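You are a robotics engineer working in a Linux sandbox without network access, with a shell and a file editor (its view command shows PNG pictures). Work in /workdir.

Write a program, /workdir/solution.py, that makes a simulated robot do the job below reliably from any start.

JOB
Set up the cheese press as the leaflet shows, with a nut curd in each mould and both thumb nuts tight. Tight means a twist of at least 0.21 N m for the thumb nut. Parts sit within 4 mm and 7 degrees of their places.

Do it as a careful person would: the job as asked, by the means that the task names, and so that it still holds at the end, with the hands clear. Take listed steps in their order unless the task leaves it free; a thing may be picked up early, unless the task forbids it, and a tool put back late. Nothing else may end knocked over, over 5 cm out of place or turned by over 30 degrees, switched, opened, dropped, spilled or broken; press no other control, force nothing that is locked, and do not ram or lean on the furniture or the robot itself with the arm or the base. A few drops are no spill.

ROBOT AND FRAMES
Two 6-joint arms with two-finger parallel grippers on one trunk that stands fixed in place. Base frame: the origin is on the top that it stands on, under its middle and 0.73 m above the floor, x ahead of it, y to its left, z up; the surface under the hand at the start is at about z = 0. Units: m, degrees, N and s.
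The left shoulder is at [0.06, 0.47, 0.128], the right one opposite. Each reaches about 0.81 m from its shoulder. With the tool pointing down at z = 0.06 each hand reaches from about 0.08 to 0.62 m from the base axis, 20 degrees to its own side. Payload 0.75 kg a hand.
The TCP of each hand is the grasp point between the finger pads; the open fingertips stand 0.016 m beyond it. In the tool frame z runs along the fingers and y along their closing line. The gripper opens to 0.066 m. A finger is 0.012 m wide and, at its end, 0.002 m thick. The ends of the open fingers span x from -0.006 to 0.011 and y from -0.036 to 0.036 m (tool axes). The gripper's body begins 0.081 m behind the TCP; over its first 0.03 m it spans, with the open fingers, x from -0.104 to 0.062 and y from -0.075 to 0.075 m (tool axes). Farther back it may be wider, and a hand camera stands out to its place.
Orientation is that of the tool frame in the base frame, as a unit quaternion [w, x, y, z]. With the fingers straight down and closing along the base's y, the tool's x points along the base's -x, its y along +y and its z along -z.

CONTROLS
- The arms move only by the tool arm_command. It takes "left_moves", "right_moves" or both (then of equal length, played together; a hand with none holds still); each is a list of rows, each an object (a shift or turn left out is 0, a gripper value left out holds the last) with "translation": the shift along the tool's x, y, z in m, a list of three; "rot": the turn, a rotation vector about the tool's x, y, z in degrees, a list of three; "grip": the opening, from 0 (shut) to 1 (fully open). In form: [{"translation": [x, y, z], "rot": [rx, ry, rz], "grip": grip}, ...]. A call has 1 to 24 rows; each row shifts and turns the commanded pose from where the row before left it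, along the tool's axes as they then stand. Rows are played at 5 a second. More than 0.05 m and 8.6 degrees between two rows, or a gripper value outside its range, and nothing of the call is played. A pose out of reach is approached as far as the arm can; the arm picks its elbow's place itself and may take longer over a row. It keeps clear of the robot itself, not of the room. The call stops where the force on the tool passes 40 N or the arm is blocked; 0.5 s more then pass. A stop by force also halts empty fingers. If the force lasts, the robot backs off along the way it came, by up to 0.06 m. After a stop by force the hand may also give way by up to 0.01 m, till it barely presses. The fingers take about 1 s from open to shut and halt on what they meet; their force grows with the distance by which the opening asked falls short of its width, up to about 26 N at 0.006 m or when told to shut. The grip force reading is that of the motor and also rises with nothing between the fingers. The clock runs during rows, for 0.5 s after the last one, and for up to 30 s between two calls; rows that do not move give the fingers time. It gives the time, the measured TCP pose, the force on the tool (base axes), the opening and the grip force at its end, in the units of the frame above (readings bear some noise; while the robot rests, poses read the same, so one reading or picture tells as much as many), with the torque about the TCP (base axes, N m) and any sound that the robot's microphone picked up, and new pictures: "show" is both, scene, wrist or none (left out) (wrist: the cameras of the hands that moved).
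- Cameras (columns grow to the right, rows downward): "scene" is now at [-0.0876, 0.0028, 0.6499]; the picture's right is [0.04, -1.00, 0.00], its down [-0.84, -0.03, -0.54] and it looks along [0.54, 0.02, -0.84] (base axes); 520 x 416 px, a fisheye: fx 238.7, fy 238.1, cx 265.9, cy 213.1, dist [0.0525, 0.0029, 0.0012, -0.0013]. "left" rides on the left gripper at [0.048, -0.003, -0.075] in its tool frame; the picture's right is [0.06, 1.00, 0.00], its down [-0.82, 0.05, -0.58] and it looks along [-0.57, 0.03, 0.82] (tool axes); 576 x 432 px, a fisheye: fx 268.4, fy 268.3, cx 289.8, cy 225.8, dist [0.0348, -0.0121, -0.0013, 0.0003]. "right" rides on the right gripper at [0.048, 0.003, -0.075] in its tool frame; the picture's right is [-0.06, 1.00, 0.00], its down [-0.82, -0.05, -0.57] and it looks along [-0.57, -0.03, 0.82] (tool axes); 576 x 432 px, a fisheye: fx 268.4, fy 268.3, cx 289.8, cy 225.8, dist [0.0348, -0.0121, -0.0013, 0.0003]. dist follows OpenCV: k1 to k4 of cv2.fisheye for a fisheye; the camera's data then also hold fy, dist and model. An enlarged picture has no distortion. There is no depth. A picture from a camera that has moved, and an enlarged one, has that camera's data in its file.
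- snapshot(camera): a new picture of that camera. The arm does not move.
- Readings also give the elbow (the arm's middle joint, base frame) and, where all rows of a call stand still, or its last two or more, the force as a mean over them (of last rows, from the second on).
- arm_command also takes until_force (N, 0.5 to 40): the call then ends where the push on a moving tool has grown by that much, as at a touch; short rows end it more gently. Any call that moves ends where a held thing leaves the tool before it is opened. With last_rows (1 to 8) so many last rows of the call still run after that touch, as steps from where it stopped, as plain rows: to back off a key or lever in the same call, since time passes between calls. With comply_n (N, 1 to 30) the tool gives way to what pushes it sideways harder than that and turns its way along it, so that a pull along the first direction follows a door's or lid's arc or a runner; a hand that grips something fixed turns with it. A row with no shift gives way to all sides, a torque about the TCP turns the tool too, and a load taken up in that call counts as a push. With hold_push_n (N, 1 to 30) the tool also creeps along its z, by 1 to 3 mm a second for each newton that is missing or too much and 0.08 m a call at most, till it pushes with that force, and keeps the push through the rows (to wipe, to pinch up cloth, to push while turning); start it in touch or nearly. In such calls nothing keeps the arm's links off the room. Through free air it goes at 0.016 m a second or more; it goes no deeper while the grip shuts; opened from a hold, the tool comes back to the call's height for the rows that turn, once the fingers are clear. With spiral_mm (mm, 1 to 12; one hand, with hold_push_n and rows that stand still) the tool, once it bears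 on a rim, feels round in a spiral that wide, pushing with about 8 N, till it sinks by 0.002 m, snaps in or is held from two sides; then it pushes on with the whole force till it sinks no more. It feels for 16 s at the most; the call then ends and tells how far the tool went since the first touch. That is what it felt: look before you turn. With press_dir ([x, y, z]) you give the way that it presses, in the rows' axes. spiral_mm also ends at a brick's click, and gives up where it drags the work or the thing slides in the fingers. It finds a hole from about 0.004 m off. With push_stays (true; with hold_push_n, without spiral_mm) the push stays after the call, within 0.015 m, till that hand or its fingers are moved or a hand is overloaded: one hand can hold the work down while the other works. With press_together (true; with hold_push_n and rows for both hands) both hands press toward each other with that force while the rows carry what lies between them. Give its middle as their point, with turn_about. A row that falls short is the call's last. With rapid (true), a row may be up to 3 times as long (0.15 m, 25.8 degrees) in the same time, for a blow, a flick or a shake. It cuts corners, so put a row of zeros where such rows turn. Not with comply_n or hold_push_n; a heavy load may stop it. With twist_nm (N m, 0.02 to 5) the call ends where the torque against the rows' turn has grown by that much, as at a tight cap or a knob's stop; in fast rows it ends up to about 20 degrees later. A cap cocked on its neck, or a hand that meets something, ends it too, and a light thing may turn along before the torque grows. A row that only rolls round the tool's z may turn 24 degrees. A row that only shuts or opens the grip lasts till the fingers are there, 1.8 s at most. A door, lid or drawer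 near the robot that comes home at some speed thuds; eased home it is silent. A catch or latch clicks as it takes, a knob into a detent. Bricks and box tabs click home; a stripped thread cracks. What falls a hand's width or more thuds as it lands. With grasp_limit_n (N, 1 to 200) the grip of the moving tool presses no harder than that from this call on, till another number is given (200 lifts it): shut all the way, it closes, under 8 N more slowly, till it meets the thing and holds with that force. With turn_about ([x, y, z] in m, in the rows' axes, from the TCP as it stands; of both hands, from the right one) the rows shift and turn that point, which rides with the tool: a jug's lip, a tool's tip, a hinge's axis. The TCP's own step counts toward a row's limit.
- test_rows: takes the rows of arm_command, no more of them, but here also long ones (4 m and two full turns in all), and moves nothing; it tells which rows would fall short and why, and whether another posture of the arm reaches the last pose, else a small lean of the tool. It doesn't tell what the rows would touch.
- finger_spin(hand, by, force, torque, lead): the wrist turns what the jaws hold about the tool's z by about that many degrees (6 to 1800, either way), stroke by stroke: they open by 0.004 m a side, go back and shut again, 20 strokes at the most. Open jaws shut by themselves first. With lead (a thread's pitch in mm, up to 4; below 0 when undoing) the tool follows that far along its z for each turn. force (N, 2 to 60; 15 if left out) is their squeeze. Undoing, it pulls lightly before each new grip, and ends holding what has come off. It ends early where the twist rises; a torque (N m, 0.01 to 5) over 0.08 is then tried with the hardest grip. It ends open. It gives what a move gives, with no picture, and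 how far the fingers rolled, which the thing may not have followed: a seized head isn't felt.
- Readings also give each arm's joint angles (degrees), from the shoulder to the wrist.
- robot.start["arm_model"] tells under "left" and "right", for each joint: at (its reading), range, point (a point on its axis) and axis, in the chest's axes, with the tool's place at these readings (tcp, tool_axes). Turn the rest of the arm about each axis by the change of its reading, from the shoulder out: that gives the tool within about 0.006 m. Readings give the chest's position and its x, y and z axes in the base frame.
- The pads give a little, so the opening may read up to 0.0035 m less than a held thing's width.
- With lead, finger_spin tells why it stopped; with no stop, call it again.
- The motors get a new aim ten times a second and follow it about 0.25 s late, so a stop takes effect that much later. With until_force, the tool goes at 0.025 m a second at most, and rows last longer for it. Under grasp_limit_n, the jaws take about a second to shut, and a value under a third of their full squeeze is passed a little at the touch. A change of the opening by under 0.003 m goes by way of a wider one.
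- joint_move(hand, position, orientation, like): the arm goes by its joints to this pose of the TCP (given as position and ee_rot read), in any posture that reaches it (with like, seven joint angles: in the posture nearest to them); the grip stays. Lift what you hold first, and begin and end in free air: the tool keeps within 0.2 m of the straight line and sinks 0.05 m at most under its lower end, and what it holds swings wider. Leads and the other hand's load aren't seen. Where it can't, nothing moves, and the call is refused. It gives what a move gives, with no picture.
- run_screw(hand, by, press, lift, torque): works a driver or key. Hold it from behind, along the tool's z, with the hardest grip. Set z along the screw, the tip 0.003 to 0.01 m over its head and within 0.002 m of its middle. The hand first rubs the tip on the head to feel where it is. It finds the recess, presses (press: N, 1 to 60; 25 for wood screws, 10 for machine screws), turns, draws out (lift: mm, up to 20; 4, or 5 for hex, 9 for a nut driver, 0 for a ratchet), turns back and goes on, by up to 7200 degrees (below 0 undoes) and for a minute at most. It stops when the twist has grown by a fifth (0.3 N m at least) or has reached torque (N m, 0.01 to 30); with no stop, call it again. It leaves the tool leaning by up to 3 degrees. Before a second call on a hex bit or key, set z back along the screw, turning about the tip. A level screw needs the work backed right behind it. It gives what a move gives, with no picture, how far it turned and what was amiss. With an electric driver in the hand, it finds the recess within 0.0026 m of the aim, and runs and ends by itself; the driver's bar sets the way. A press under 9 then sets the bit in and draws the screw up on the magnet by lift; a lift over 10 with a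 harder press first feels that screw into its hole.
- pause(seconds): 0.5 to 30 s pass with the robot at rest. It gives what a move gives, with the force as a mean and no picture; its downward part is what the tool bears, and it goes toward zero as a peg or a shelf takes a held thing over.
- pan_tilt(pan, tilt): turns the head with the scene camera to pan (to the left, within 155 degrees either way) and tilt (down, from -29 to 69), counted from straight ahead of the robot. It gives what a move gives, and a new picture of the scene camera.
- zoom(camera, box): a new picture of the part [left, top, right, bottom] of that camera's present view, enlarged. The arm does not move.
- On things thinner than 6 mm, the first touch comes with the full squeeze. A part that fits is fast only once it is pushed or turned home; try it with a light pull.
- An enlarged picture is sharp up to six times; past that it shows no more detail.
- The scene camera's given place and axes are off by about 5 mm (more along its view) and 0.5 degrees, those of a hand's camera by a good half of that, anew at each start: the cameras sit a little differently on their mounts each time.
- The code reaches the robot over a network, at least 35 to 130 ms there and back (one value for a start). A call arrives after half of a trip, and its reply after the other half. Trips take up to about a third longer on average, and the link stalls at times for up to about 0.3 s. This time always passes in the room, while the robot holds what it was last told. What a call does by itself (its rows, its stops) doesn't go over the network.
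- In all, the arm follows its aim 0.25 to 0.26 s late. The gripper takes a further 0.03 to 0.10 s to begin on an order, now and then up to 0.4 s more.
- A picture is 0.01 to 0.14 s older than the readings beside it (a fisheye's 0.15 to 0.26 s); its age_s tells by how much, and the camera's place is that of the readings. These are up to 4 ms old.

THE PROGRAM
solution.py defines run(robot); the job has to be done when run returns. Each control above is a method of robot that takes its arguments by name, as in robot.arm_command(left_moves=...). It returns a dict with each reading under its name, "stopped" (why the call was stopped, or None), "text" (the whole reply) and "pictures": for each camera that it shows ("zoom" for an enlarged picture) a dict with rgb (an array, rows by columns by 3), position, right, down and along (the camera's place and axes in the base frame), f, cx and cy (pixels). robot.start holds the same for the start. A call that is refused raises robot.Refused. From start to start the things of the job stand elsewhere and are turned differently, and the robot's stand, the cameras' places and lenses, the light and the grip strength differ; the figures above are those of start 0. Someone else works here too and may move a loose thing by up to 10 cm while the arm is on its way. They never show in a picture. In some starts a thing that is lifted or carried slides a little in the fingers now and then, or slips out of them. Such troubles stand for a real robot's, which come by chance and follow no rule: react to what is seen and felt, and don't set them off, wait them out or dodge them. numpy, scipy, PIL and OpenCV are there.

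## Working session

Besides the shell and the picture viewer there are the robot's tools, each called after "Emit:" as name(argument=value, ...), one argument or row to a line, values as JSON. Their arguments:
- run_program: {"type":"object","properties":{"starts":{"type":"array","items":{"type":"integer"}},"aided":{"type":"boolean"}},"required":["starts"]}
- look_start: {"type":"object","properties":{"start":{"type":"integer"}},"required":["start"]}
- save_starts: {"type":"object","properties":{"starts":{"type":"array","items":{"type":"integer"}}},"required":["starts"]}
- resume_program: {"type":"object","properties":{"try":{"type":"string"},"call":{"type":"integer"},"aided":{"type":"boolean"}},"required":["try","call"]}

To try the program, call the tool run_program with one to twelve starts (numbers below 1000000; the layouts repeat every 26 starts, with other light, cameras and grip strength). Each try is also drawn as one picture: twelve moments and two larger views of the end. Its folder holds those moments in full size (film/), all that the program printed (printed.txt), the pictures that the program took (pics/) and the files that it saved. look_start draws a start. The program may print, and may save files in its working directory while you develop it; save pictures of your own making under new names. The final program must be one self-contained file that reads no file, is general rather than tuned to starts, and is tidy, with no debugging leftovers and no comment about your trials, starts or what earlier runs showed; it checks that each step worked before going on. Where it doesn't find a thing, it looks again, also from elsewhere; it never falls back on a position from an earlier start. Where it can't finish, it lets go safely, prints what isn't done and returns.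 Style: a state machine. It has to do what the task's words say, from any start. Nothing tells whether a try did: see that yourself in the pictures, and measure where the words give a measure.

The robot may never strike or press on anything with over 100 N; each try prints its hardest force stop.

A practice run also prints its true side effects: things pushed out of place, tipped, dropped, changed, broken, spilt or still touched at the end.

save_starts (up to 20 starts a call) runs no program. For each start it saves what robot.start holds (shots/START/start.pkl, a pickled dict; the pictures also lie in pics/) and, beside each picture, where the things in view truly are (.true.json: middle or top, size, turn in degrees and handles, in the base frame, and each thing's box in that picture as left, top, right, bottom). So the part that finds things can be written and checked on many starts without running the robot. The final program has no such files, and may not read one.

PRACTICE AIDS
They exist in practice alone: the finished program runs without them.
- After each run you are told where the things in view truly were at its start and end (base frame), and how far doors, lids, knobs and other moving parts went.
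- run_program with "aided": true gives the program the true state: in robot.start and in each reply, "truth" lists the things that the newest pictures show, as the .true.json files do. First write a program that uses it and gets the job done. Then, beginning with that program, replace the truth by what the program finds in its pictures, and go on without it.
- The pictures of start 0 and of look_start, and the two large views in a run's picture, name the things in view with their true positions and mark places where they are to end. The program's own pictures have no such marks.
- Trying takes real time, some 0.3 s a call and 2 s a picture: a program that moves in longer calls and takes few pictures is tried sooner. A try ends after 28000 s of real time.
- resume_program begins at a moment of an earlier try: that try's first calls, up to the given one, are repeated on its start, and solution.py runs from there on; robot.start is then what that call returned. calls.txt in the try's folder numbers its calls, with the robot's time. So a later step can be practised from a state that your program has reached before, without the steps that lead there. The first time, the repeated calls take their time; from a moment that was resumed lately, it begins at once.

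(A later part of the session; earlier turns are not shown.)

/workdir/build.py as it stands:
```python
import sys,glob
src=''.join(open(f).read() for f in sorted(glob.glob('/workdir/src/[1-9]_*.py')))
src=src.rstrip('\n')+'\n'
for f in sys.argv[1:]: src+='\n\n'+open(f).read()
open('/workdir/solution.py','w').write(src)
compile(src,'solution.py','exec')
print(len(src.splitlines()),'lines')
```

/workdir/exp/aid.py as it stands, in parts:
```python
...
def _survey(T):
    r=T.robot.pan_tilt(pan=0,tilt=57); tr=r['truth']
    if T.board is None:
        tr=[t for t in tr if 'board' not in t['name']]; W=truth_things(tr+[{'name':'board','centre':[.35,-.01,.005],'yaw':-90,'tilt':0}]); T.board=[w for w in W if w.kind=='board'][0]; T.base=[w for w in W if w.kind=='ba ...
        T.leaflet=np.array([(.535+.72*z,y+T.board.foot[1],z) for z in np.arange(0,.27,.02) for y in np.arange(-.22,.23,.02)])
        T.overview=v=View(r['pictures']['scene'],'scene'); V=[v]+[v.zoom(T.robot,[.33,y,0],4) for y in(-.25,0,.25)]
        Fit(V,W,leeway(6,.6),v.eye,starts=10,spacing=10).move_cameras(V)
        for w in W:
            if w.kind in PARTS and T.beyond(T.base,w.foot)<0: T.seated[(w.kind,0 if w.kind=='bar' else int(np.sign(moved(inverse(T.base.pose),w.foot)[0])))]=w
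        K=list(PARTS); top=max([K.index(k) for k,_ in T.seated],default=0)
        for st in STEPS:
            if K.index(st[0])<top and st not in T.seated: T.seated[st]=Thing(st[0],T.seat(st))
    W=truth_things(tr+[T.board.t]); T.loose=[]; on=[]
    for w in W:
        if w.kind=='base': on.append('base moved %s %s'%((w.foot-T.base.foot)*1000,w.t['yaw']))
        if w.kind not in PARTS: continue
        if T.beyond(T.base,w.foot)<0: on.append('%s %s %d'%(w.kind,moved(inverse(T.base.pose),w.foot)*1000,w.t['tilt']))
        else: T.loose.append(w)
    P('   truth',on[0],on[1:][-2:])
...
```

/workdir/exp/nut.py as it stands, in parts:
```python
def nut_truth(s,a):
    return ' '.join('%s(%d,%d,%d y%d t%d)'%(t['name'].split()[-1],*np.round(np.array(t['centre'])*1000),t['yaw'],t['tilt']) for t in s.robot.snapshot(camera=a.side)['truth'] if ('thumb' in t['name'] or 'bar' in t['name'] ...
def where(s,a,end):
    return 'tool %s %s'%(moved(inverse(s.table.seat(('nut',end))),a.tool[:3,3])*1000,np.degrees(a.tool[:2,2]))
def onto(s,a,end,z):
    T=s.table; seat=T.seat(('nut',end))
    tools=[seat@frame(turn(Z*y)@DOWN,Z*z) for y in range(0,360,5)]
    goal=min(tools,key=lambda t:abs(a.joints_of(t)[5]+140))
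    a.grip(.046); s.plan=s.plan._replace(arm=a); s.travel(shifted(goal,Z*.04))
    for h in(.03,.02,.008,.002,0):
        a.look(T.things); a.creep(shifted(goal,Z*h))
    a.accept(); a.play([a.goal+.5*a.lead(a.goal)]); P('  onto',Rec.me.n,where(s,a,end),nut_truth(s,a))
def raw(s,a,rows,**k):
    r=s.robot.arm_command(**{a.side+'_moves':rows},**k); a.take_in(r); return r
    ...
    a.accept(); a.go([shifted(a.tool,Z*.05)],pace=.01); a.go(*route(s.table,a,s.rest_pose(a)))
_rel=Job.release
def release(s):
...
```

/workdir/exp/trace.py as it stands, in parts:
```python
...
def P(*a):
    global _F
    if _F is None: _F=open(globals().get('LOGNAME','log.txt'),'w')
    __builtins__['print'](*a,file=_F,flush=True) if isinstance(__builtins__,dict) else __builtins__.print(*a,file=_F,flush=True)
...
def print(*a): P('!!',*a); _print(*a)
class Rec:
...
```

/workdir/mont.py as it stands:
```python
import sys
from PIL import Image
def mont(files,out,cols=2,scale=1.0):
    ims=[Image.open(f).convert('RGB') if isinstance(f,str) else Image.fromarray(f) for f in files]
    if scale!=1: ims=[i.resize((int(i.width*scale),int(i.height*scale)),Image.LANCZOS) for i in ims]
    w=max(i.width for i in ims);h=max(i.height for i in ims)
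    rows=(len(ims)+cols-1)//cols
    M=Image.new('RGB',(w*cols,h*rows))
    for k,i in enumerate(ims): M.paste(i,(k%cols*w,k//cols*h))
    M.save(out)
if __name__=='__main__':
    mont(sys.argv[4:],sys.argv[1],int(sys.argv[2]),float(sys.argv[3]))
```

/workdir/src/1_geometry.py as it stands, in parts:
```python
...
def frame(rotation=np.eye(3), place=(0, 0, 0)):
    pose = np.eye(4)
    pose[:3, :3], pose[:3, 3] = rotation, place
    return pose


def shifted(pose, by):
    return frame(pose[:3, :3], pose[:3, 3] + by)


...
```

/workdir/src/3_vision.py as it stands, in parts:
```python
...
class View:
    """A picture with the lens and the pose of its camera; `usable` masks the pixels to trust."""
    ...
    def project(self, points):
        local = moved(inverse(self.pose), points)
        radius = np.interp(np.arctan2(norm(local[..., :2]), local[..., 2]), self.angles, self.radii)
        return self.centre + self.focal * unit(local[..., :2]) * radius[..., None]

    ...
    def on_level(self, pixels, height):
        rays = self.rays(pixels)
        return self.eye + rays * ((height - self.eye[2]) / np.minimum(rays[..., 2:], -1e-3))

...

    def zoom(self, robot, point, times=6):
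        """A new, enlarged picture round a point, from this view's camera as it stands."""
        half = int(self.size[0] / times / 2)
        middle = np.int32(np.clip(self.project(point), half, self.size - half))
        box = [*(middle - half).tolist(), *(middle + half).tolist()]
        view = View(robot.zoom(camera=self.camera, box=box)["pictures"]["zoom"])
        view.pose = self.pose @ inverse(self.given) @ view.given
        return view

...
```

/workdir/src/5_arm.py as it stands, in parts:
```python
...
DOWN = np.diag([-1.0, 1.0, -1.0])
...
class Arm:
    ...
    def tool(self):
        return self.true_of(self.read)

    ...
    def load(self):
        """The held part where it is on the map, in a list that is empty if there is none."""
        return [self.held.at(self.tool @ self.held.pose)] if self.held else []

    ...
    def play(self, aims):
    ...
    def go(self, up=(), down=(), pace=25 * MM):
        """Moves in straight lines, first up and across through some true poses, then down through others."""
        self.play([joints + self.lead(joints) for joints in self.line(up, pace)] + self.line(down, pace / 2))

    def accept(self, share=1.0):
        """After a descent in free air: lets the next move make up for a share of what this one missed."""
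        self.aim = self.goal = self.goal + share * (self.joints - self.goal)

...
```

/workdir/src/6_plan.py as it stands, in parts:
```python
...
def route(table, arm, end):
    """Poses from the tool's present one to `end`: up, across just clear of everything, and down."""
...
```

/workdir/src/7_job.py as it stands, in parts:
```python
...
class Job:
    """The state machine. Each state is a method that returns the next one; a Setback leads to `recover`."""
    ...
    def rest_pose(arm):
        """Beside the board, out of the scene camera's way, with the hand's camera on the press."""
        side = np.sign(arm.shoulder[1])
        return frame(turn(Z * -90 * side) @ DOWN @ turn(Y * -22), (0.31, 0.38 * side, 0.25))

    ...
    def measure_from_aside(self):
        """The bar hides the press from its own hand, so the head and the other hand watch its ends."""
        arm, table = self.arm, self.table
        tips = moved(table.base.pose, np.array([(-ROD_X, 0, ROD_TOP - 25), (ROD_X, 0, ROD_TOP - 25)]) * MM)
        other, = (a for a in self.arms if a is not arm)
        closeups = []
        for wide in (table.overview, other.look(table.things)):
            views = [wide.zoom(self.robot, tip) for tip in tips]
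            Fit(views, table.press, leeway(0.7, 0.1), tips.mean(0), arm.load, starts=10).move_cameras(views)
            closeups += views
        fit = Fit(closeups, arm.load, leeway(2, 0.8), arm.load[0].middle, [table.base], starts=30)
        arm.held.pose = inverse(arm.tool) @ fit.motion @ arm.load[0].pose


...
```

```bash
cd /workdir; grep -v '^      align\|   part\|meas\|held\|^\[' runs/018_start5/log.txt | sed 's/array//g; s/  */ /g' | cut -c1-360
```

```text
 truth base moved [0. 0. 0.] -90.0 ['spring [ 99. 1. 102.] 0', 'bar [ 0. 0. 90.] 0']
== nut ('nut', -1) left cost -0.7 at [506. 329. 10.] tilt 0 pitch 0 x 3 spot None
 lower rel [ 0.3 0.1 19. ] tilt [0.5 0. ] F [-0.3, -2.4, 3.4]
 lower rel [ 0.3 0.1 16.4] tilt [0.5 0. ] F [1.9, -1.9, 2.0]
 lower rel [-0.1 -0.1 14.2] tilt [0.5 0. ] F [1.4, -2.2, 2.1]
 lower rel [ 0.1 -0.1 11.5] tilt [0.5 0. ] F [1.3, -2.0, 3.2]
 lower rel [-0.1 -0.1 9.2] tilt [ 0.6 -0. ] F [-0.2, 0.5, 5.1]
 lower rel [-0.1 -0.1 9.1] tilt [ 0.6 -0. ] F [-0.3, 0.2, 11.5]
 lower rel [ 0. -0.1 9.1] tilt [ 0.4 -0.1] F [-0.1, -0.7, 14.7]
 lower rel [-0. 0. 9.1] tilt [ 0.2 -0.2] F [-1.0, 0.3, 17.2]
 lower rel [0.1 0.1 9. ] tilt [ 0. -0.4] F [0.5, -2.1, 17.4]
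 onto 63 tool [ 0.2 -0.1 25.3] [0. 0.] bar(305,-10,106 y-90 t0) nut(305,90,152 y164 t0)
 stroke w 0.03 T 0.04 back -0.02 F [1.0, 1.1, -1.1] 26.9 tool [ 0.9 -0.8 25.3] [0. 0.]
 stroke w 0.0305 T 0.02 back 0.0 F [3.8, -0.7, -0.3] 27.5 tool [ 0.5 0.1 24.9] [ 0.1 -0.1]
 stroke w 0.0305 T 0.04 back -0.03 F [2.4, 0.5, -0.5] 27.0 tool [ 0.3 -0.1 24.4] [ 0.2 -0. ]
 stroke w 0.03 T 0.04 back -0.02 F [3.1, 2.1, -0.3] 27.0 tool [ 0.6 -0.3 23. ] [ 0.2 -0.2]
 stroke w 0.03 T 0.06 back -0.01 F [2.1, 1.3, -0.4] 26.9 tool [ 0.7 -0.1 22.8] [ 0.1 -0.2]
 stroke w 0.031 T 0.03 back 0.0 F [1.3, 2.5, 0.2] 27.0 tool [ 0. -0.2 22.1] [-0. -0.2]
 stroke w 0.0305 T 0.05 back 0.0 F [1.1, 3.6, -2.1] 27.0 tool [ 0.5 -0.2 20.8] [ 0.2 -0.2]
 stroke w 0.03 T 0.04 back -0.04 F [2.9, -1.4, 1.7] 27.1 tool [-0.1 0.3 20.3] [ 0.1 -0.1]
bar(307,-10,106 y-91 t0) nut(308,90,144 y-136 t0)
 released 85 [-100.7 -0.7 125.5] base:0.78/87[0.1,-0.3,-0.5] nut:0.38/65[-0.6,0.7,-0.,] all:0.70/249[-0.2,-1.3,-1.2] all:0.68/262[-0.2,-0.8,-0.5] all:0.68/269[0.2,-0.3,-0.3] all:0.64/279[0.1,-0.3,-0.3] all:0.65/286[0.1,-0.2,-0.3]
 truth base moved [2. 0. 0.] -91.0 ['bar [ 0. 2. 90.] 0', 'nut [-100. 3. 126.] 0']
== nut ('nut', 1) right cost 3.4 at [491. -49. 10.] tilt 0 pitch 15 x 5 spot None
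 lower rel [-0.9 -0. 20.9] tilt [ 0.6 -0.3] F [0.9, 1.2, 3.7]
 lower rel [-0.6 -0. 19.5] tilt [ 0.6 -0.3] F [0.7, 1.8, 3.3]
 lower rel [-0.4 -0.4 17. ] tilt [ 0.6 -0.3] F [0.9, 0.8, 3.6]
 lower rel [-0.4 -0.2 14.7] tilt [ 0.6 -0.3] F [0.4, 1.1, 3.4]
 lower rel [-0.4 -0.4 11.9] tilt [ 0.6 -0.3] F [1.1, 0.3, 3.4]
 lower rel [-0.5 -0.1 9.2] tilt [ 0.6 -0.3] F [1.1, 1.4, 3.0]
 lower rel [-0.7 0.1 7.8] tilt [ 0.6 -0.3] F [0.7, 0.6, 8.6]
 onto 133 tool [-0.6 0.5 25.9] [-0. 0.1] bar(307,-10,106 y-91 t0) nut(308,90,144 y-136 t0) nut(305,-110,151 y19 t0)
 stroke w 0.0302 T 0.04 back -0.01 F [-1.9, 1.0, 0.7] 27.6 tool [ 0.1 0.9 24.8] [0.2 0.1]
 stroke w 0.03 T 0.05 back -0.01 F [0.9, 5.4, 1.3] 27.4 tool [ 0.6 1.1 24. ] [0.1 0. ]
 stroke w 0.0302 T 0.07 back -0.02 F [-2.3, 2.5, -0.2] 27.3 tool [ 0.1 0.7 23.3] [0.1 0. ]
 stroke w 0.031 T 0.05 back -0.02 F [-0.8, 0.6, -0.1] 26.8 tool [-0.2 0.3 22.5] [0.1 0.2]
 stroke w 0.03 T 0.07 back -0.06 F [-0.7, 1.2, -0.6] 27.1 tool [ 0.3 1.3 21.9] [ 0.2 -0. ]
 stroke w 0.03 T 0.06 back -0.01 F [0.1, 1.4, 0.2] 26.7 tool [ 0.6 0.5 21.1] [0.1 0.1]
 stroke w 0.0307 T 0.01 back -0.02 F [1.4, 1.4, -0.2] 26.8 tool [-0. 0.8 20.4] [0.2 0.3]
 stroke w 0.031 T 0.23 back -0.03 F [0.8, 2.3, 0.2] 27.7 tool [ 0.6 0.4 19.7] [0.1 0.2]
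bar(307,-10,106 y-91 t0) nut(308,90,144 y-136 t0) nut(306,-110,144 y82 t0)
 curve 157 60 0.05/43.0 0.01/43.0 0.03/43.0 0.01/43.0 tool [ 0.1 1.3 19.9] [0.3 0.3] bar(307,-10,106 y-91 t0) nut(308,90,144 y-136 t0) nut(306,-110,144 y82 t0)
 curve 164 60 0.23/30.0 0.33/30.2 0.26/29.0 0.54/28.6 tool [ 1.5 2.2 19.6] [0.2 0.2] bar(307,-10,106 y-91 t0) nut(308,90,144 y-136 t0) nut(306,-110,144 y60 t0)
 onto 182 tool [-0.2 0.2 16.6] [-0. 0.3] bar(307,-10,106 y-91 t0) nut(308,90,144 y-136 t0) nut(306,-110,144 y60 t0)
 curve 193 120 0.14/30.2 0.16/30.2 0.23/30.2 0.19/30.2 0.27/30.2 0.29/30.2 0.36/30.2 0.38/30.2 tool [-0.9 0. 18.3] [-0.1 0.2] bar(307,-10,106 y-91 t0) nut(308,90,144 y106 t0) nut(306,-110,144 y60 t0)
 curve 214 270 0.19/30.7 0.42/30.2 0.41/30.2 0.16/30.0 0.42/29.3 0.32/28.8 0.49/26.4 0.03/0.0 0.07/0.0 0.05/0.0 0.07/0.0 0.01/0.0 0.03/0.0 0.01/0.0 0.08/0.0 0.15/0.0 0.15/0.0 0.15/0.0 tool [-4.5 -3.3 23.3] [-0.3 0.4] bar(328,-16,106 y-101 t0) nut(346,82,144 y65 t0) nut(309,-114,144 y49 t0)
 curve 235 270 0.02/0.0 0.01/0.0 0.02/0.0 0.03/0.0 0.01/0.0 0.02/0.0 0.03/0.0 -0.01/0.0 0.00/0.0 0.00/0.0 0.01/0.0 -0.01/0.0 0.02/0.0 0.02/0.0 0.00/0.0 0.04/0.0 0.03/0.0 0.02/0.0 tool [-2. -4.1 22.2] [-0.4 0.2] bar(328,-16,106 y-101 t0) nut(346,82,144 y65 t0) nut(309,-114,144 y49 t0)
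 released 240 [100.9 -0.8 125.7] all:0.66/397[0.3,0.1,0.2] all:0.64/406[0.2,-0.3,0.3] all:0.66/258[3.3,1.3,0.8] all:0.65/269[1.3,0.6,0.8] all:0.64/274[0.8,0.,0.4] all:0.63/297[0.2,0.1,0.,] all:0.62/297[0.1,0.1,0.2]
 truth base moved [22. -6. 0.] -101.0 ['nut [-92. 41. 126.] 0', 'nut [104. 4. 126.] 0']
```

```bash
cd /workdir && python3 - <<'E'
s=open('exp/nut.py').read()
s=s[:s.index('_rel=Job.release')]
s+='''
def fine(s,a,end):
    raw(s,a,[{'grip':0},{}]+[{'rot':[0,0,-20]}]*1,grasp_limit_n=200); raw(s,a,[{'grip':.65}]+[{'rot':[0,0,20]}]*7+[{'grip':0}]+[{'rot':[0,0,-20]}]*6+[{'grip':.65},{'grip':0}]); tot=0; L=[]
    P('  undone',nut_truth(s,a)); top=0; late=0
    while tot<270 and late<8:
        st=20 if top<.2 else 5
        r=raw(s,a,[{'rot':[0,0,st]},{}]); tot+=st; t=r[a.side+'_torque'][2]; top=max(top,t); L.append('%.2f/%.1f'%(t,a.opening*1000)); late+=top>.38
    n=1+int(abs(tot)/23.9); raw(s,a,[{'grip':.65}]+[{'rot':[0,0,-tot/n]}]*n)
    P('  fine',Rec.me.n,tot,' '.join(L),where(s,a,end),nut_truth(s,a))
def choose(s):
    for a,end in zip(s.arms,(-1,1)):
        for z in(.011,.006,.0):
            onto(s,a,end,z); fine(s,a,end); a.play([a.goal]); a.accept(); a.go([shifted(a.tool,Z*.05)],pace=.01)
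        P('errors',a.errors[6:9]*.7,a.errors[9:12]*.3)
        a.go(*route(s.table,a,s.rest_pose(a)))
Job.choose=choose
'''
open('exp/nut2.py','w').write(s)
E
python3 build.py exp/nut2.py exp/aid.py exp/trace.py
```

```text
1306 lines
```

Emit:
resume_program(
  try="018_start5",
  call=596,
  aided=true,
)

```text
start 5: the program ran to its end; ended at 866 s after 3 calls; force stops 0; side effects: none; picture: runs/019_start5/film.png
truly, at the start (base frame, m): press base middle [0.305, -0.01, 0.083], turned -90.0 degrees; drain disc middle [0.192, 0.267, 0.015], turned 69.0 degrees; drain disc middle [0.194, -0.296, 0.015], turned 54.0 degrees; cheese mould middle [0.171, 0.165, 0.031], turned -23.0 degrees; cheese mould middle [0.192, -0.069, 0.035], turned -1.0 degrees; nut curd middle [0.43, 0.163, 0.024], turned -95.0 degrees; nut curd middle [0.435, -0.368, 0.024], turned 165.0 degrees; wooden follower middle [0.352, 0.294, 0.028], turned -120.0 degrees; wooden follower middle [0.281, -0.24, 0.028], turned -75.0 degrees; press spring middle [0.258, 0.363, 0.012], turned 88.0 degrees; press spring middle [0.269, -0.296, 0.022], turned 2.0 degrees; cross bar middle [0.425, -0.01, 0.016], turned -90.0 degrees; thumb nut middle [0.506, 0.329, 0.018], turned 129.0 degrees; thumb nut middle [0.491, -0.049, 0.018], turned 52.0 degrees; green prep board middle [0.35, -0.01, 0.005], turned -90.0 degrees; leaflet middle [0.623, -0.01, 0.133], turned -90.0 degrees
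truly, at the end (base frame, m): press base middle [0.307, -0.01, 0.083], turned -91.0 degrees; cheese mould middle [0.306, -0.051, 0.051], turned -143.0 degrees; cheese mould middle [0.308, 0.03, 0.051], turned 9.0 degrees; wooden follower middle [0.308, 0.03, 0.082], turned -110.0 degrees; wooden follower middle [0.307, -0.051, 0.082], turned -90.0 degrees; press spring middle [0.307, 0.09, 0.124], turned 78.0 degrees; press spring middle [0.307, -0.109, 0.124], turned -6.0 degrees; cross bar middle [0.307, -0.01, 0.106], turned -90.0 degrees; thumb nut middle [0.308, 0.09, 0.144], turned -137.0 degrees; thumb nut middle [0.306, -0.11, 0.144], turned 79.0 degrees; green prep board middle [0.35, -0.01, 0.005], turned -90.0 degrees; cream cloth middle [0.357, 0.5, 0.009], its own corners [[0.234, 0.405, 0.001], [0.241, 0.556, 0.001], [0.479, 0.601, 0.001], [0.478, 0.44, 0.001]], 43% lying open; leaflet middle [0.623, -0.01, 0.133], turned -90.0 degrees; red cloth middle [0.34, -0.514, 0.005], its own corners [[0.475, -0.444, 0.001], [0.468, -0.589, 0.001], [0.217, -0.615, 0.001], [0.21, -0.478, 0.001]], 56% lying open
begin: the right arm stopped: out of reach
```

```bash
cd /workdir; grep -v '^      align\|   part\|meas\|held\|^\[' runs/019_start5/log.txt | sed 's/array//g; s/  */ /g' | cut -c1-560
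```

```text
 TEXT 3 arm_command ['right hand out of reach, approached as far as the arm can: row 5 (row 5: joint 6 at its end (1 is at the shoulder); short by 0.003 m and 3.0 degrees)']
!! begin: the right arm stopped: out of reach
```

```bash
cd /workdir && cat >> exp/nut2.py <<'E'
_b=Job.begin
def begin(s):
    a=s.arms[1]; a.play([a.aim+[0,0,0,0,0,k] for k in(60,120,180)]); a.goal=a.aim
    return _b(s)
Job.begin=begin
E
python3 build.py exp/nut2.py exp/aid.py exp/trace.py
```

```text
1311 lines
```

Emit:
resume_program(
  try="018_start5",
  call=596,
  aided=true,
)

```text
start 5: the program ran to its end; ended at 1147 s after 242 calls; force stops 0; side effects: none; picture: runs/020_start5/film.png
truly, at the start (base frame, m): press base middle [0.305, -0.01, 0.083], turned -90.0 degrees; drain disc middle [0.192, 0.267, 0.015], turned 69.0 degrees; drain disc middle [0.194, -0.296, 0.015], turned 54.0 degrees; cheese mould middle [0.171, 0.165, 0.031], turned -23.0 degrees; cheese mould middle [0.192, -0.069, 0.035], turned -1.0 degrees; nut curd middle [0.43, 0.163, 0.024], turned -95.0 degrees; nut curd middle [0.435, -0.368, 0.024], turned 165.0 degrees; wooden follower middle [0.352, 0.294, 0.028], turned -120.0 degrees; wooden follower middle [0.281, -0.24, 0.028], turned -75.0 degrees; press spring middle [0.258, 0.363, 0.012], turned 88.0 degrees; press spring middle [0.269, -0.296, 0.022], turned 2.0 degrees; cross bar middle [0.425, -0.01, 0.016], turned -90.0 degrees; thumb nut middle [0.506, 0.329, 0.018], turned 129.0 degrees; thumb nut middle [0.491, -0.049, 0.018], turned 52.0 degrees; green prep board middle [0.35, -0.01, 0.005], turned -90.0 degrees; leaflet middle [0.623, -0.01, 0.133], turned -90.0 degrees
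truly, at the end (base frame, m): press base middle [0.308, -0.01, 0.083], turned -90.0 degrees; cheese mould middle [0.308, -0.051, 0.051], turned -143.0 degrees; cheese mould middle [0.309, 0.031, 0.051], turned 10.0 degrees; wooden follower middle [0.309, 0.03, 0.082], turned -110.0 degrees; wooden follower middle [0.308, -0.051, 0.082], turned -90.0 degrees; press spring middle [0.309, 0.09, 0.124], turned 78.0 degrees; press spring middle [0.307, -0.109, 0.124], turned -7.0 degrees; cross bar middle [0.308, -0.01, 0.106], turned -91.0 degrees; thumb nut middle [0.308, 0.09, 0.144], turned 86.0 degrees; thumb nut middle [0.307, -0.11, 0.144], turned 97.0 degrees; cream cloth middle [0.357, 0.5, 0.009], its own corners [[0.234, 0.405, 0.001], [0.241, 0.556, 0.001], [0.479, 0.601, 0.001], [0.478, 0.44, 0.001]], 43% lying open; red cloth middle [0.34, -0.514, 0.005], its own corners [[0.475, -0.444, 0.001], [0.468, -0.589, 0.001], [0.217, -0.615, 0.001], [0.21, -0.478, 0.001]], 56% lying open; green prep board middle [0.35, -0.01, 0.005], turned -90.0 degrees
```

```bash
cd /workdir; grep -v '^      align\|   part\|meas\|held\|^\[' runs/020_start5/log.txt | sed 's/array//g; s/  */ /g' | cut -c1-560
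```

```text
 truth base moved [0. 0. 0.] -91.0 ['nut [-100. -0.7 126. ] 0', 'nut [100. 0.7 126. ] 0']
 onto 25 tool [ 0. -0.3 12. ] [ 0.1 -0. ] bar(307,-10,106 y-90 t0) nut(308,90,144 y-137 t0) nut(306,-110,144 y79 t0)
 undone bar(307,-10,106 y-90 t0) nut(308,90,145 y-11 t0) nut(306,-110,144 y79 t0)
 fine 54 270 0.06/29.3 0.05/29.3 0.07/29.3 0.04/29.3 0.10/29.3 0.10/29.3 0.12/29.3 0.15/29.3 0.18/29.3 0.25/29.3 0.22/29.3 0.23/29.3 0.26/29.3 0.22/29.3 0.25/29.3 0.27/29.3 0.27/29.3 0.30/29.3 0.33/29.3 0.35/29.3 0.32/29.3 0.35/29.3 0.38/29.3 0.69/29.3 tool [ 0.6 0.1 12.5] [ 0.2 -0.3] bar(307,-10,106 y-91 t0) nut(308,90,144 y86 t0) nut(306,-110,144 y79 t0)
 onto 70 tool [-0.4 -0.5 5.7] [-0.5 0. ] bar(307,-10,106 y-91 t0) nut(308,90,144 y86 t0) nut(306,-110,144 y79 t0)
 undone bar(307,-10,106 y-91 t0) nut(308,90,144 y-152 t0) nut(306,-110,144 y79 t0)
 fine 100 170 0.14/27.6 0.18/27.6 0.25/27.6 0.21/27.6 0.21/27.6 0.26/27.6 0.23/27.6 0.30/27.6 0.28/27.6 0.26/27.6 0.18/27.1 0.32/26.9 0.28/26.9 0.33/26.9 0.32/26.9 0.37/26.9 0.34/26.9 0.41/26.9 0.42/27.1 0.51/27.6 0.41/27.6 0.26/27.4 0.20/26.9 0.35/26.9 0.47/27.1 tool [0.2 0.6 5.7] [-0.3 0. ] bar(307,-10,106 y-91 t0) nut(308,90,144 y86 t0) nut(306,-110,144 y79 t0)
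 onto 116 tool [ 0.2 0. -1. ] [-0.1 0.1] bar(307,-10,106 y-91 t0) nut(308,90,144 y86 t0) nut(306,-110,144 y79 t0)
 undone bar(307,-10,106 y-91 t0) nut(308,90,144 y-154 t0) nut(306,-110,144 y79 t0)
 fine 142 165 0.14/25.4 0.17/25.4 0.19/25.2 0.24/25.2 0.24/25.2 0.25/25.2 0.29/25.2 0.27/25.2 0.29/25.2 0.32/25.2 0.34/25.2 0.34/25.2 0.38/25.2 0.84/25.4 0.27/25.2 0.37/25.2 0.40/25.4 0.34/25.0 0.57/25.0 0.77/25.2 0.32/25.2 tool [ 0.2 -0.5 -1.7] [-0.1 0.2] bar(307,-10,106 y-91 t0) nut(308,90,144 y86 t0) nut(306,-110,144 y79 t0)
errors [-0. -0. -0.] [-0.1 -0.1 0. ]
 onto 160 tool [ 0.3 -0.2 10.1] [-0.1 -0.2] bar(307,-10,106 y-91 t0) nut(308,90,144 y86 t0) nut(306,-110,144 y79 t0)
 undone bar(307,-10,106 y-91 t0) nut(308,90,144 y86 t0) nut(306,-110,144 y80 t0)
 TEXT 173 arm_command ["right hand out of reach, approached as far as the arm can: row 1 (row 1: the arm can't take that pose from this posture; short by 0.0 m and 3.0 degrees)"]
 fine 173 55 0.73/28.6 0.60/28.8 0.52/28.8 0.38/28.3 0.31/27.8 0.67/27.8 0.69/28.3 0.69/28.6 tool [-4.7 -5.7 10.2] [-0.1 0.5] bar(307,-10,106 y-91 t0) nut(308,90,144 y86 t0) nut(306,-110,144 y78 t0)
 onto 189 tool [ 0.4 -0.1 5.7] [ 0. -0.] bar(307,-10,106 y-91 t0) nut(308,90,144 y86 t0) nut(306,-110,144 y78 t0)
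 undone bar(307,-10,106 y-91 t0) nut(308,90,144 y86 t0) nut(306,-110,144 y81 t0)
 fine 202 55 0.68/27.8 0.62/28.1 0.36/27.6 0.53/27.1 0.33/27.1 0.49/27.1 0.62/27.1 0.28/26.4 tool [0.7 1.1 7.3] [ 0.4 -0.1] bar(307,-10,106 y-91 t0) nut(308,90,144 y86 t0) nut(305,-110,144 y80 t0)
 onto 218 tool [-0.3 -0.2 -0.7] [-0.1 0.1] bar(307,-10,106 y-91 t0) nut(308,90,144 y86 t0) nut(305,-110,144 y80 t0)
 undone bar(308,-10,106 y-91 t0) nut(308,90,144 y86 t0) nut(307,-110,144 y175 t0)
 fine 238 105 0.12/25.7 0.23/25.4 0.20/25.4 0.27/25.4 0.28/25.4 0.33/25.7 0.37/25.7 0.42/25.7 0.46/25.9 0.35/25.4 0.19/25.2 0.37/25.2 0.49/25.2 0.54/25.2 0.64/25.4 tool [-1.3 0.1 -1.3] [-0. 0.2] bar(308,-10,106 y-91 t0) nut(308,90,144 y86 t0) nut(307,-110,144 y97 t0)
errors [ 0.2 -0.1 -0.2] [0.1 0. 0. ]
```

```bash
cd /workdir && cat > exp/x.py <<'E'
exec(open('dev.py').read())
R=pickle.load(open('exp/reg.pkl','rb'))
W,V,H=R[7]
for v in V: print(v.size,v.focal,(v.on_level(np.array([[0,0],[v.size[0],0],v.size,[0,v.size[1]]]),.01)[:,:2]*1000).round().tolist())
r=pickle.load(open('runs/014_start5/rec.pkl','rb'))
f=open('runs/014_start5/rec.pkl','rb')
for i in range(6):
    n,k,r=pickle.load(f)
    if n=='pan_tilt': p=r['pictures']['scene']; p['rgb']=cv2.imdecode(p['rgb'],1); v=View(p)
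    if n=='zoom': print(k,cv2.imdecode(r['pictures']['zoom']['rgb'],1).shape)
for x in(.08,.33,.6): print(v.project(np.array([[x,y,0] for y in(.55,.45,0,-.45,-.55)])).round().tolist())
cv2.imwrite('v/a.png',cv2.resize(p['rgb'][...,::-1],None,fx=2,fy=2,interpolation=cv2.INTER_CUBIC))
E
python3 -c "exec(open('exp/x.py').read())"
```

```text
[520 520] [1107.2 1107.2] [[456.0, 594.0], [456.0, 209.0], [78.0, 156.0], [79.0, 445.0]]
[520 520] [1308.3 1308.3] [[423.0, 279.0], [423.0, -40.0], [103.0, -32.0], [103.0, 218.0]]
[520 520] [1294.9 1294.9] [[424.0, 5.0], [425.0, -319.0], [102.0, -249.0], [102.0, 4.0]]
[520 520] [1074.2 1074.2] [[462.0, -244.0], [462.0, -646.0], [73.0, -478.0], [73.0, -181.0]]
[520 520] [1144.9 1144.9] [[774.0, 648.0], [775.0, 196.0], [260.0, 141.0], [260.0, 465.0]]
[520 520] [1303.2 1303.2] [[723.0, 316.0], [724.0, -71.0], [278.0, -53.0], [278.0, 236.0]]
[520 520] [1296.6 1296.6] [[727.0, 31.0], [727.0, -360.0], [278.0, -268.0], [278.0, 23.0]]
[520 520] [1122.1 1122.1] [[786.0, -229.0], [786.0, -696.0], [258.0, -495.0], [258.0, -163.0]]
{'camera': 'scene', 'box': [275, 149, 405, 279]} (520, 520, 3)
{'camera': 'scene', 'box': [200, 149, 330, 279]} (520, 520, 3)
[[95.0, 280.0], [120.0, 283.0], [266.0, 291.0], [412.0, 283.0], [437.0, 279.0]]
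[[115.0, 214.0], [138.0, 214.0], [266.0, 215.0], [393.0, 214.0], [416.0, 214.0]]
[[137.0, 161.0], [158.0, 160.0], [266.0, 157.0], [374.0, 160.0], [395.0, 161.0]]
```

View /workdir/v/a.png

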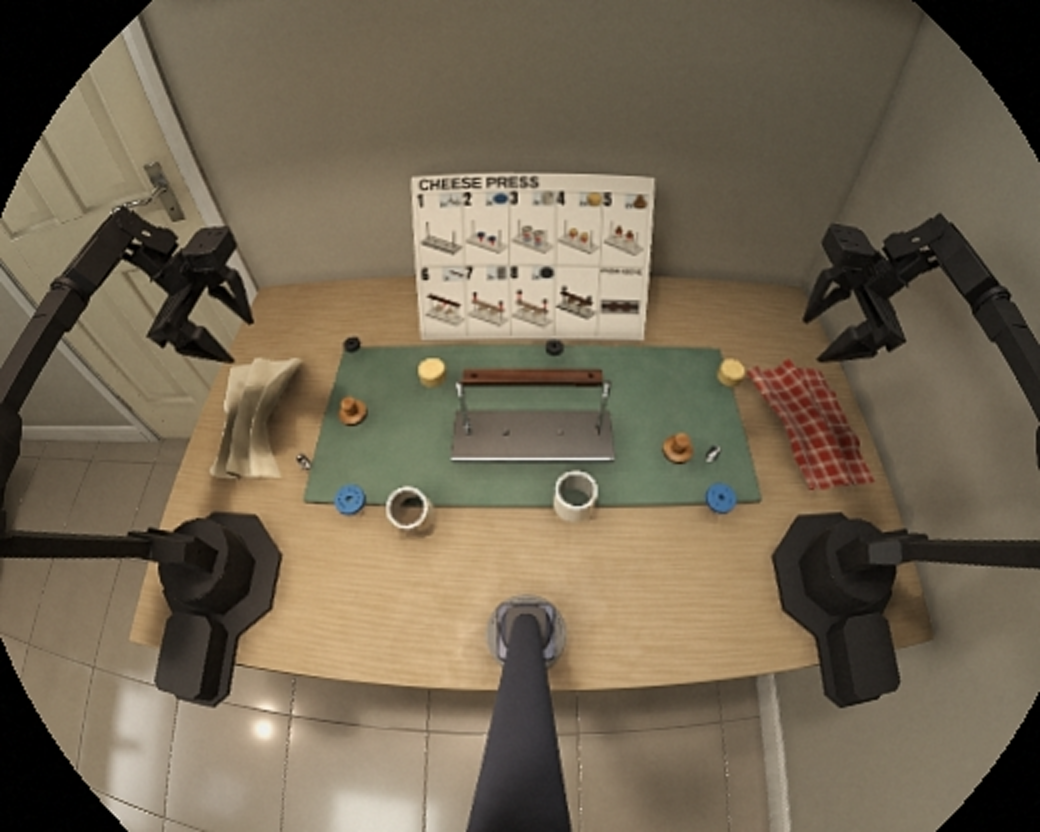

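```bash
cd /workdir && python3 - <<'E'
def sub(f,a,b):
    s=open(f).read(); assert s.count(a)==1,(f,a,s.count(a)); open(f,'w').write(s.replace(a,b))
sub('src/3_vision.py','''    def zoom(self, robot, point, times=6):
        """A new, enlarged picture round a point, from this view's camera as it stands."""
        half = int(self.size[0] / times / 2)
        middle = np.int32(np.clip(self.project(point), half, self.size - half))''','''    def zoom(self, robot, pixel):
        """A new picture round a pixel, six times enlarged, from this view's camera as it stands."""
        half = self.size[0] // 12 + 1
        middle = np.int32(np.clip(pixel, half, self.size - half))''')
sub('src/7_job.py','wide.zoom(self.robot, tip) for tip in tips','wide.zoom(self.robot, pixel) for pixel in wide.project(tips)')
sub('exp/aid.py','v.zoom(T.robot,[.33,y,0],4) for y in(-.25,0,.25)','v.zoom(T.robot,v.project([.33,y,0])) for y in(-.25,0,.25)')
E
cat > exp/collect.py <<'E'
def begin(s):
    for arm in s.arms:
        arm.go([frame(DOWN, arm.tool[:3, 3] * [1, 1, 0] + 0.27 * Z), s.rest_pose(arm)])
    v=View(s.robot.pan_tilt(pan=0,tilt=57)['pictures']['scene'],'scene')
    for x in(.17,.40):
        for c in(-120,-40,40,120): v.zoom(s.robot,v.project([x,0,0])+[c,0])
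    for a in s.arms: s.robot.snapshot(camera=a.side)
Job.begin=begin
E
python3 build.py exp/collect.py exp/trace.py
```

```text
1234 lines
```

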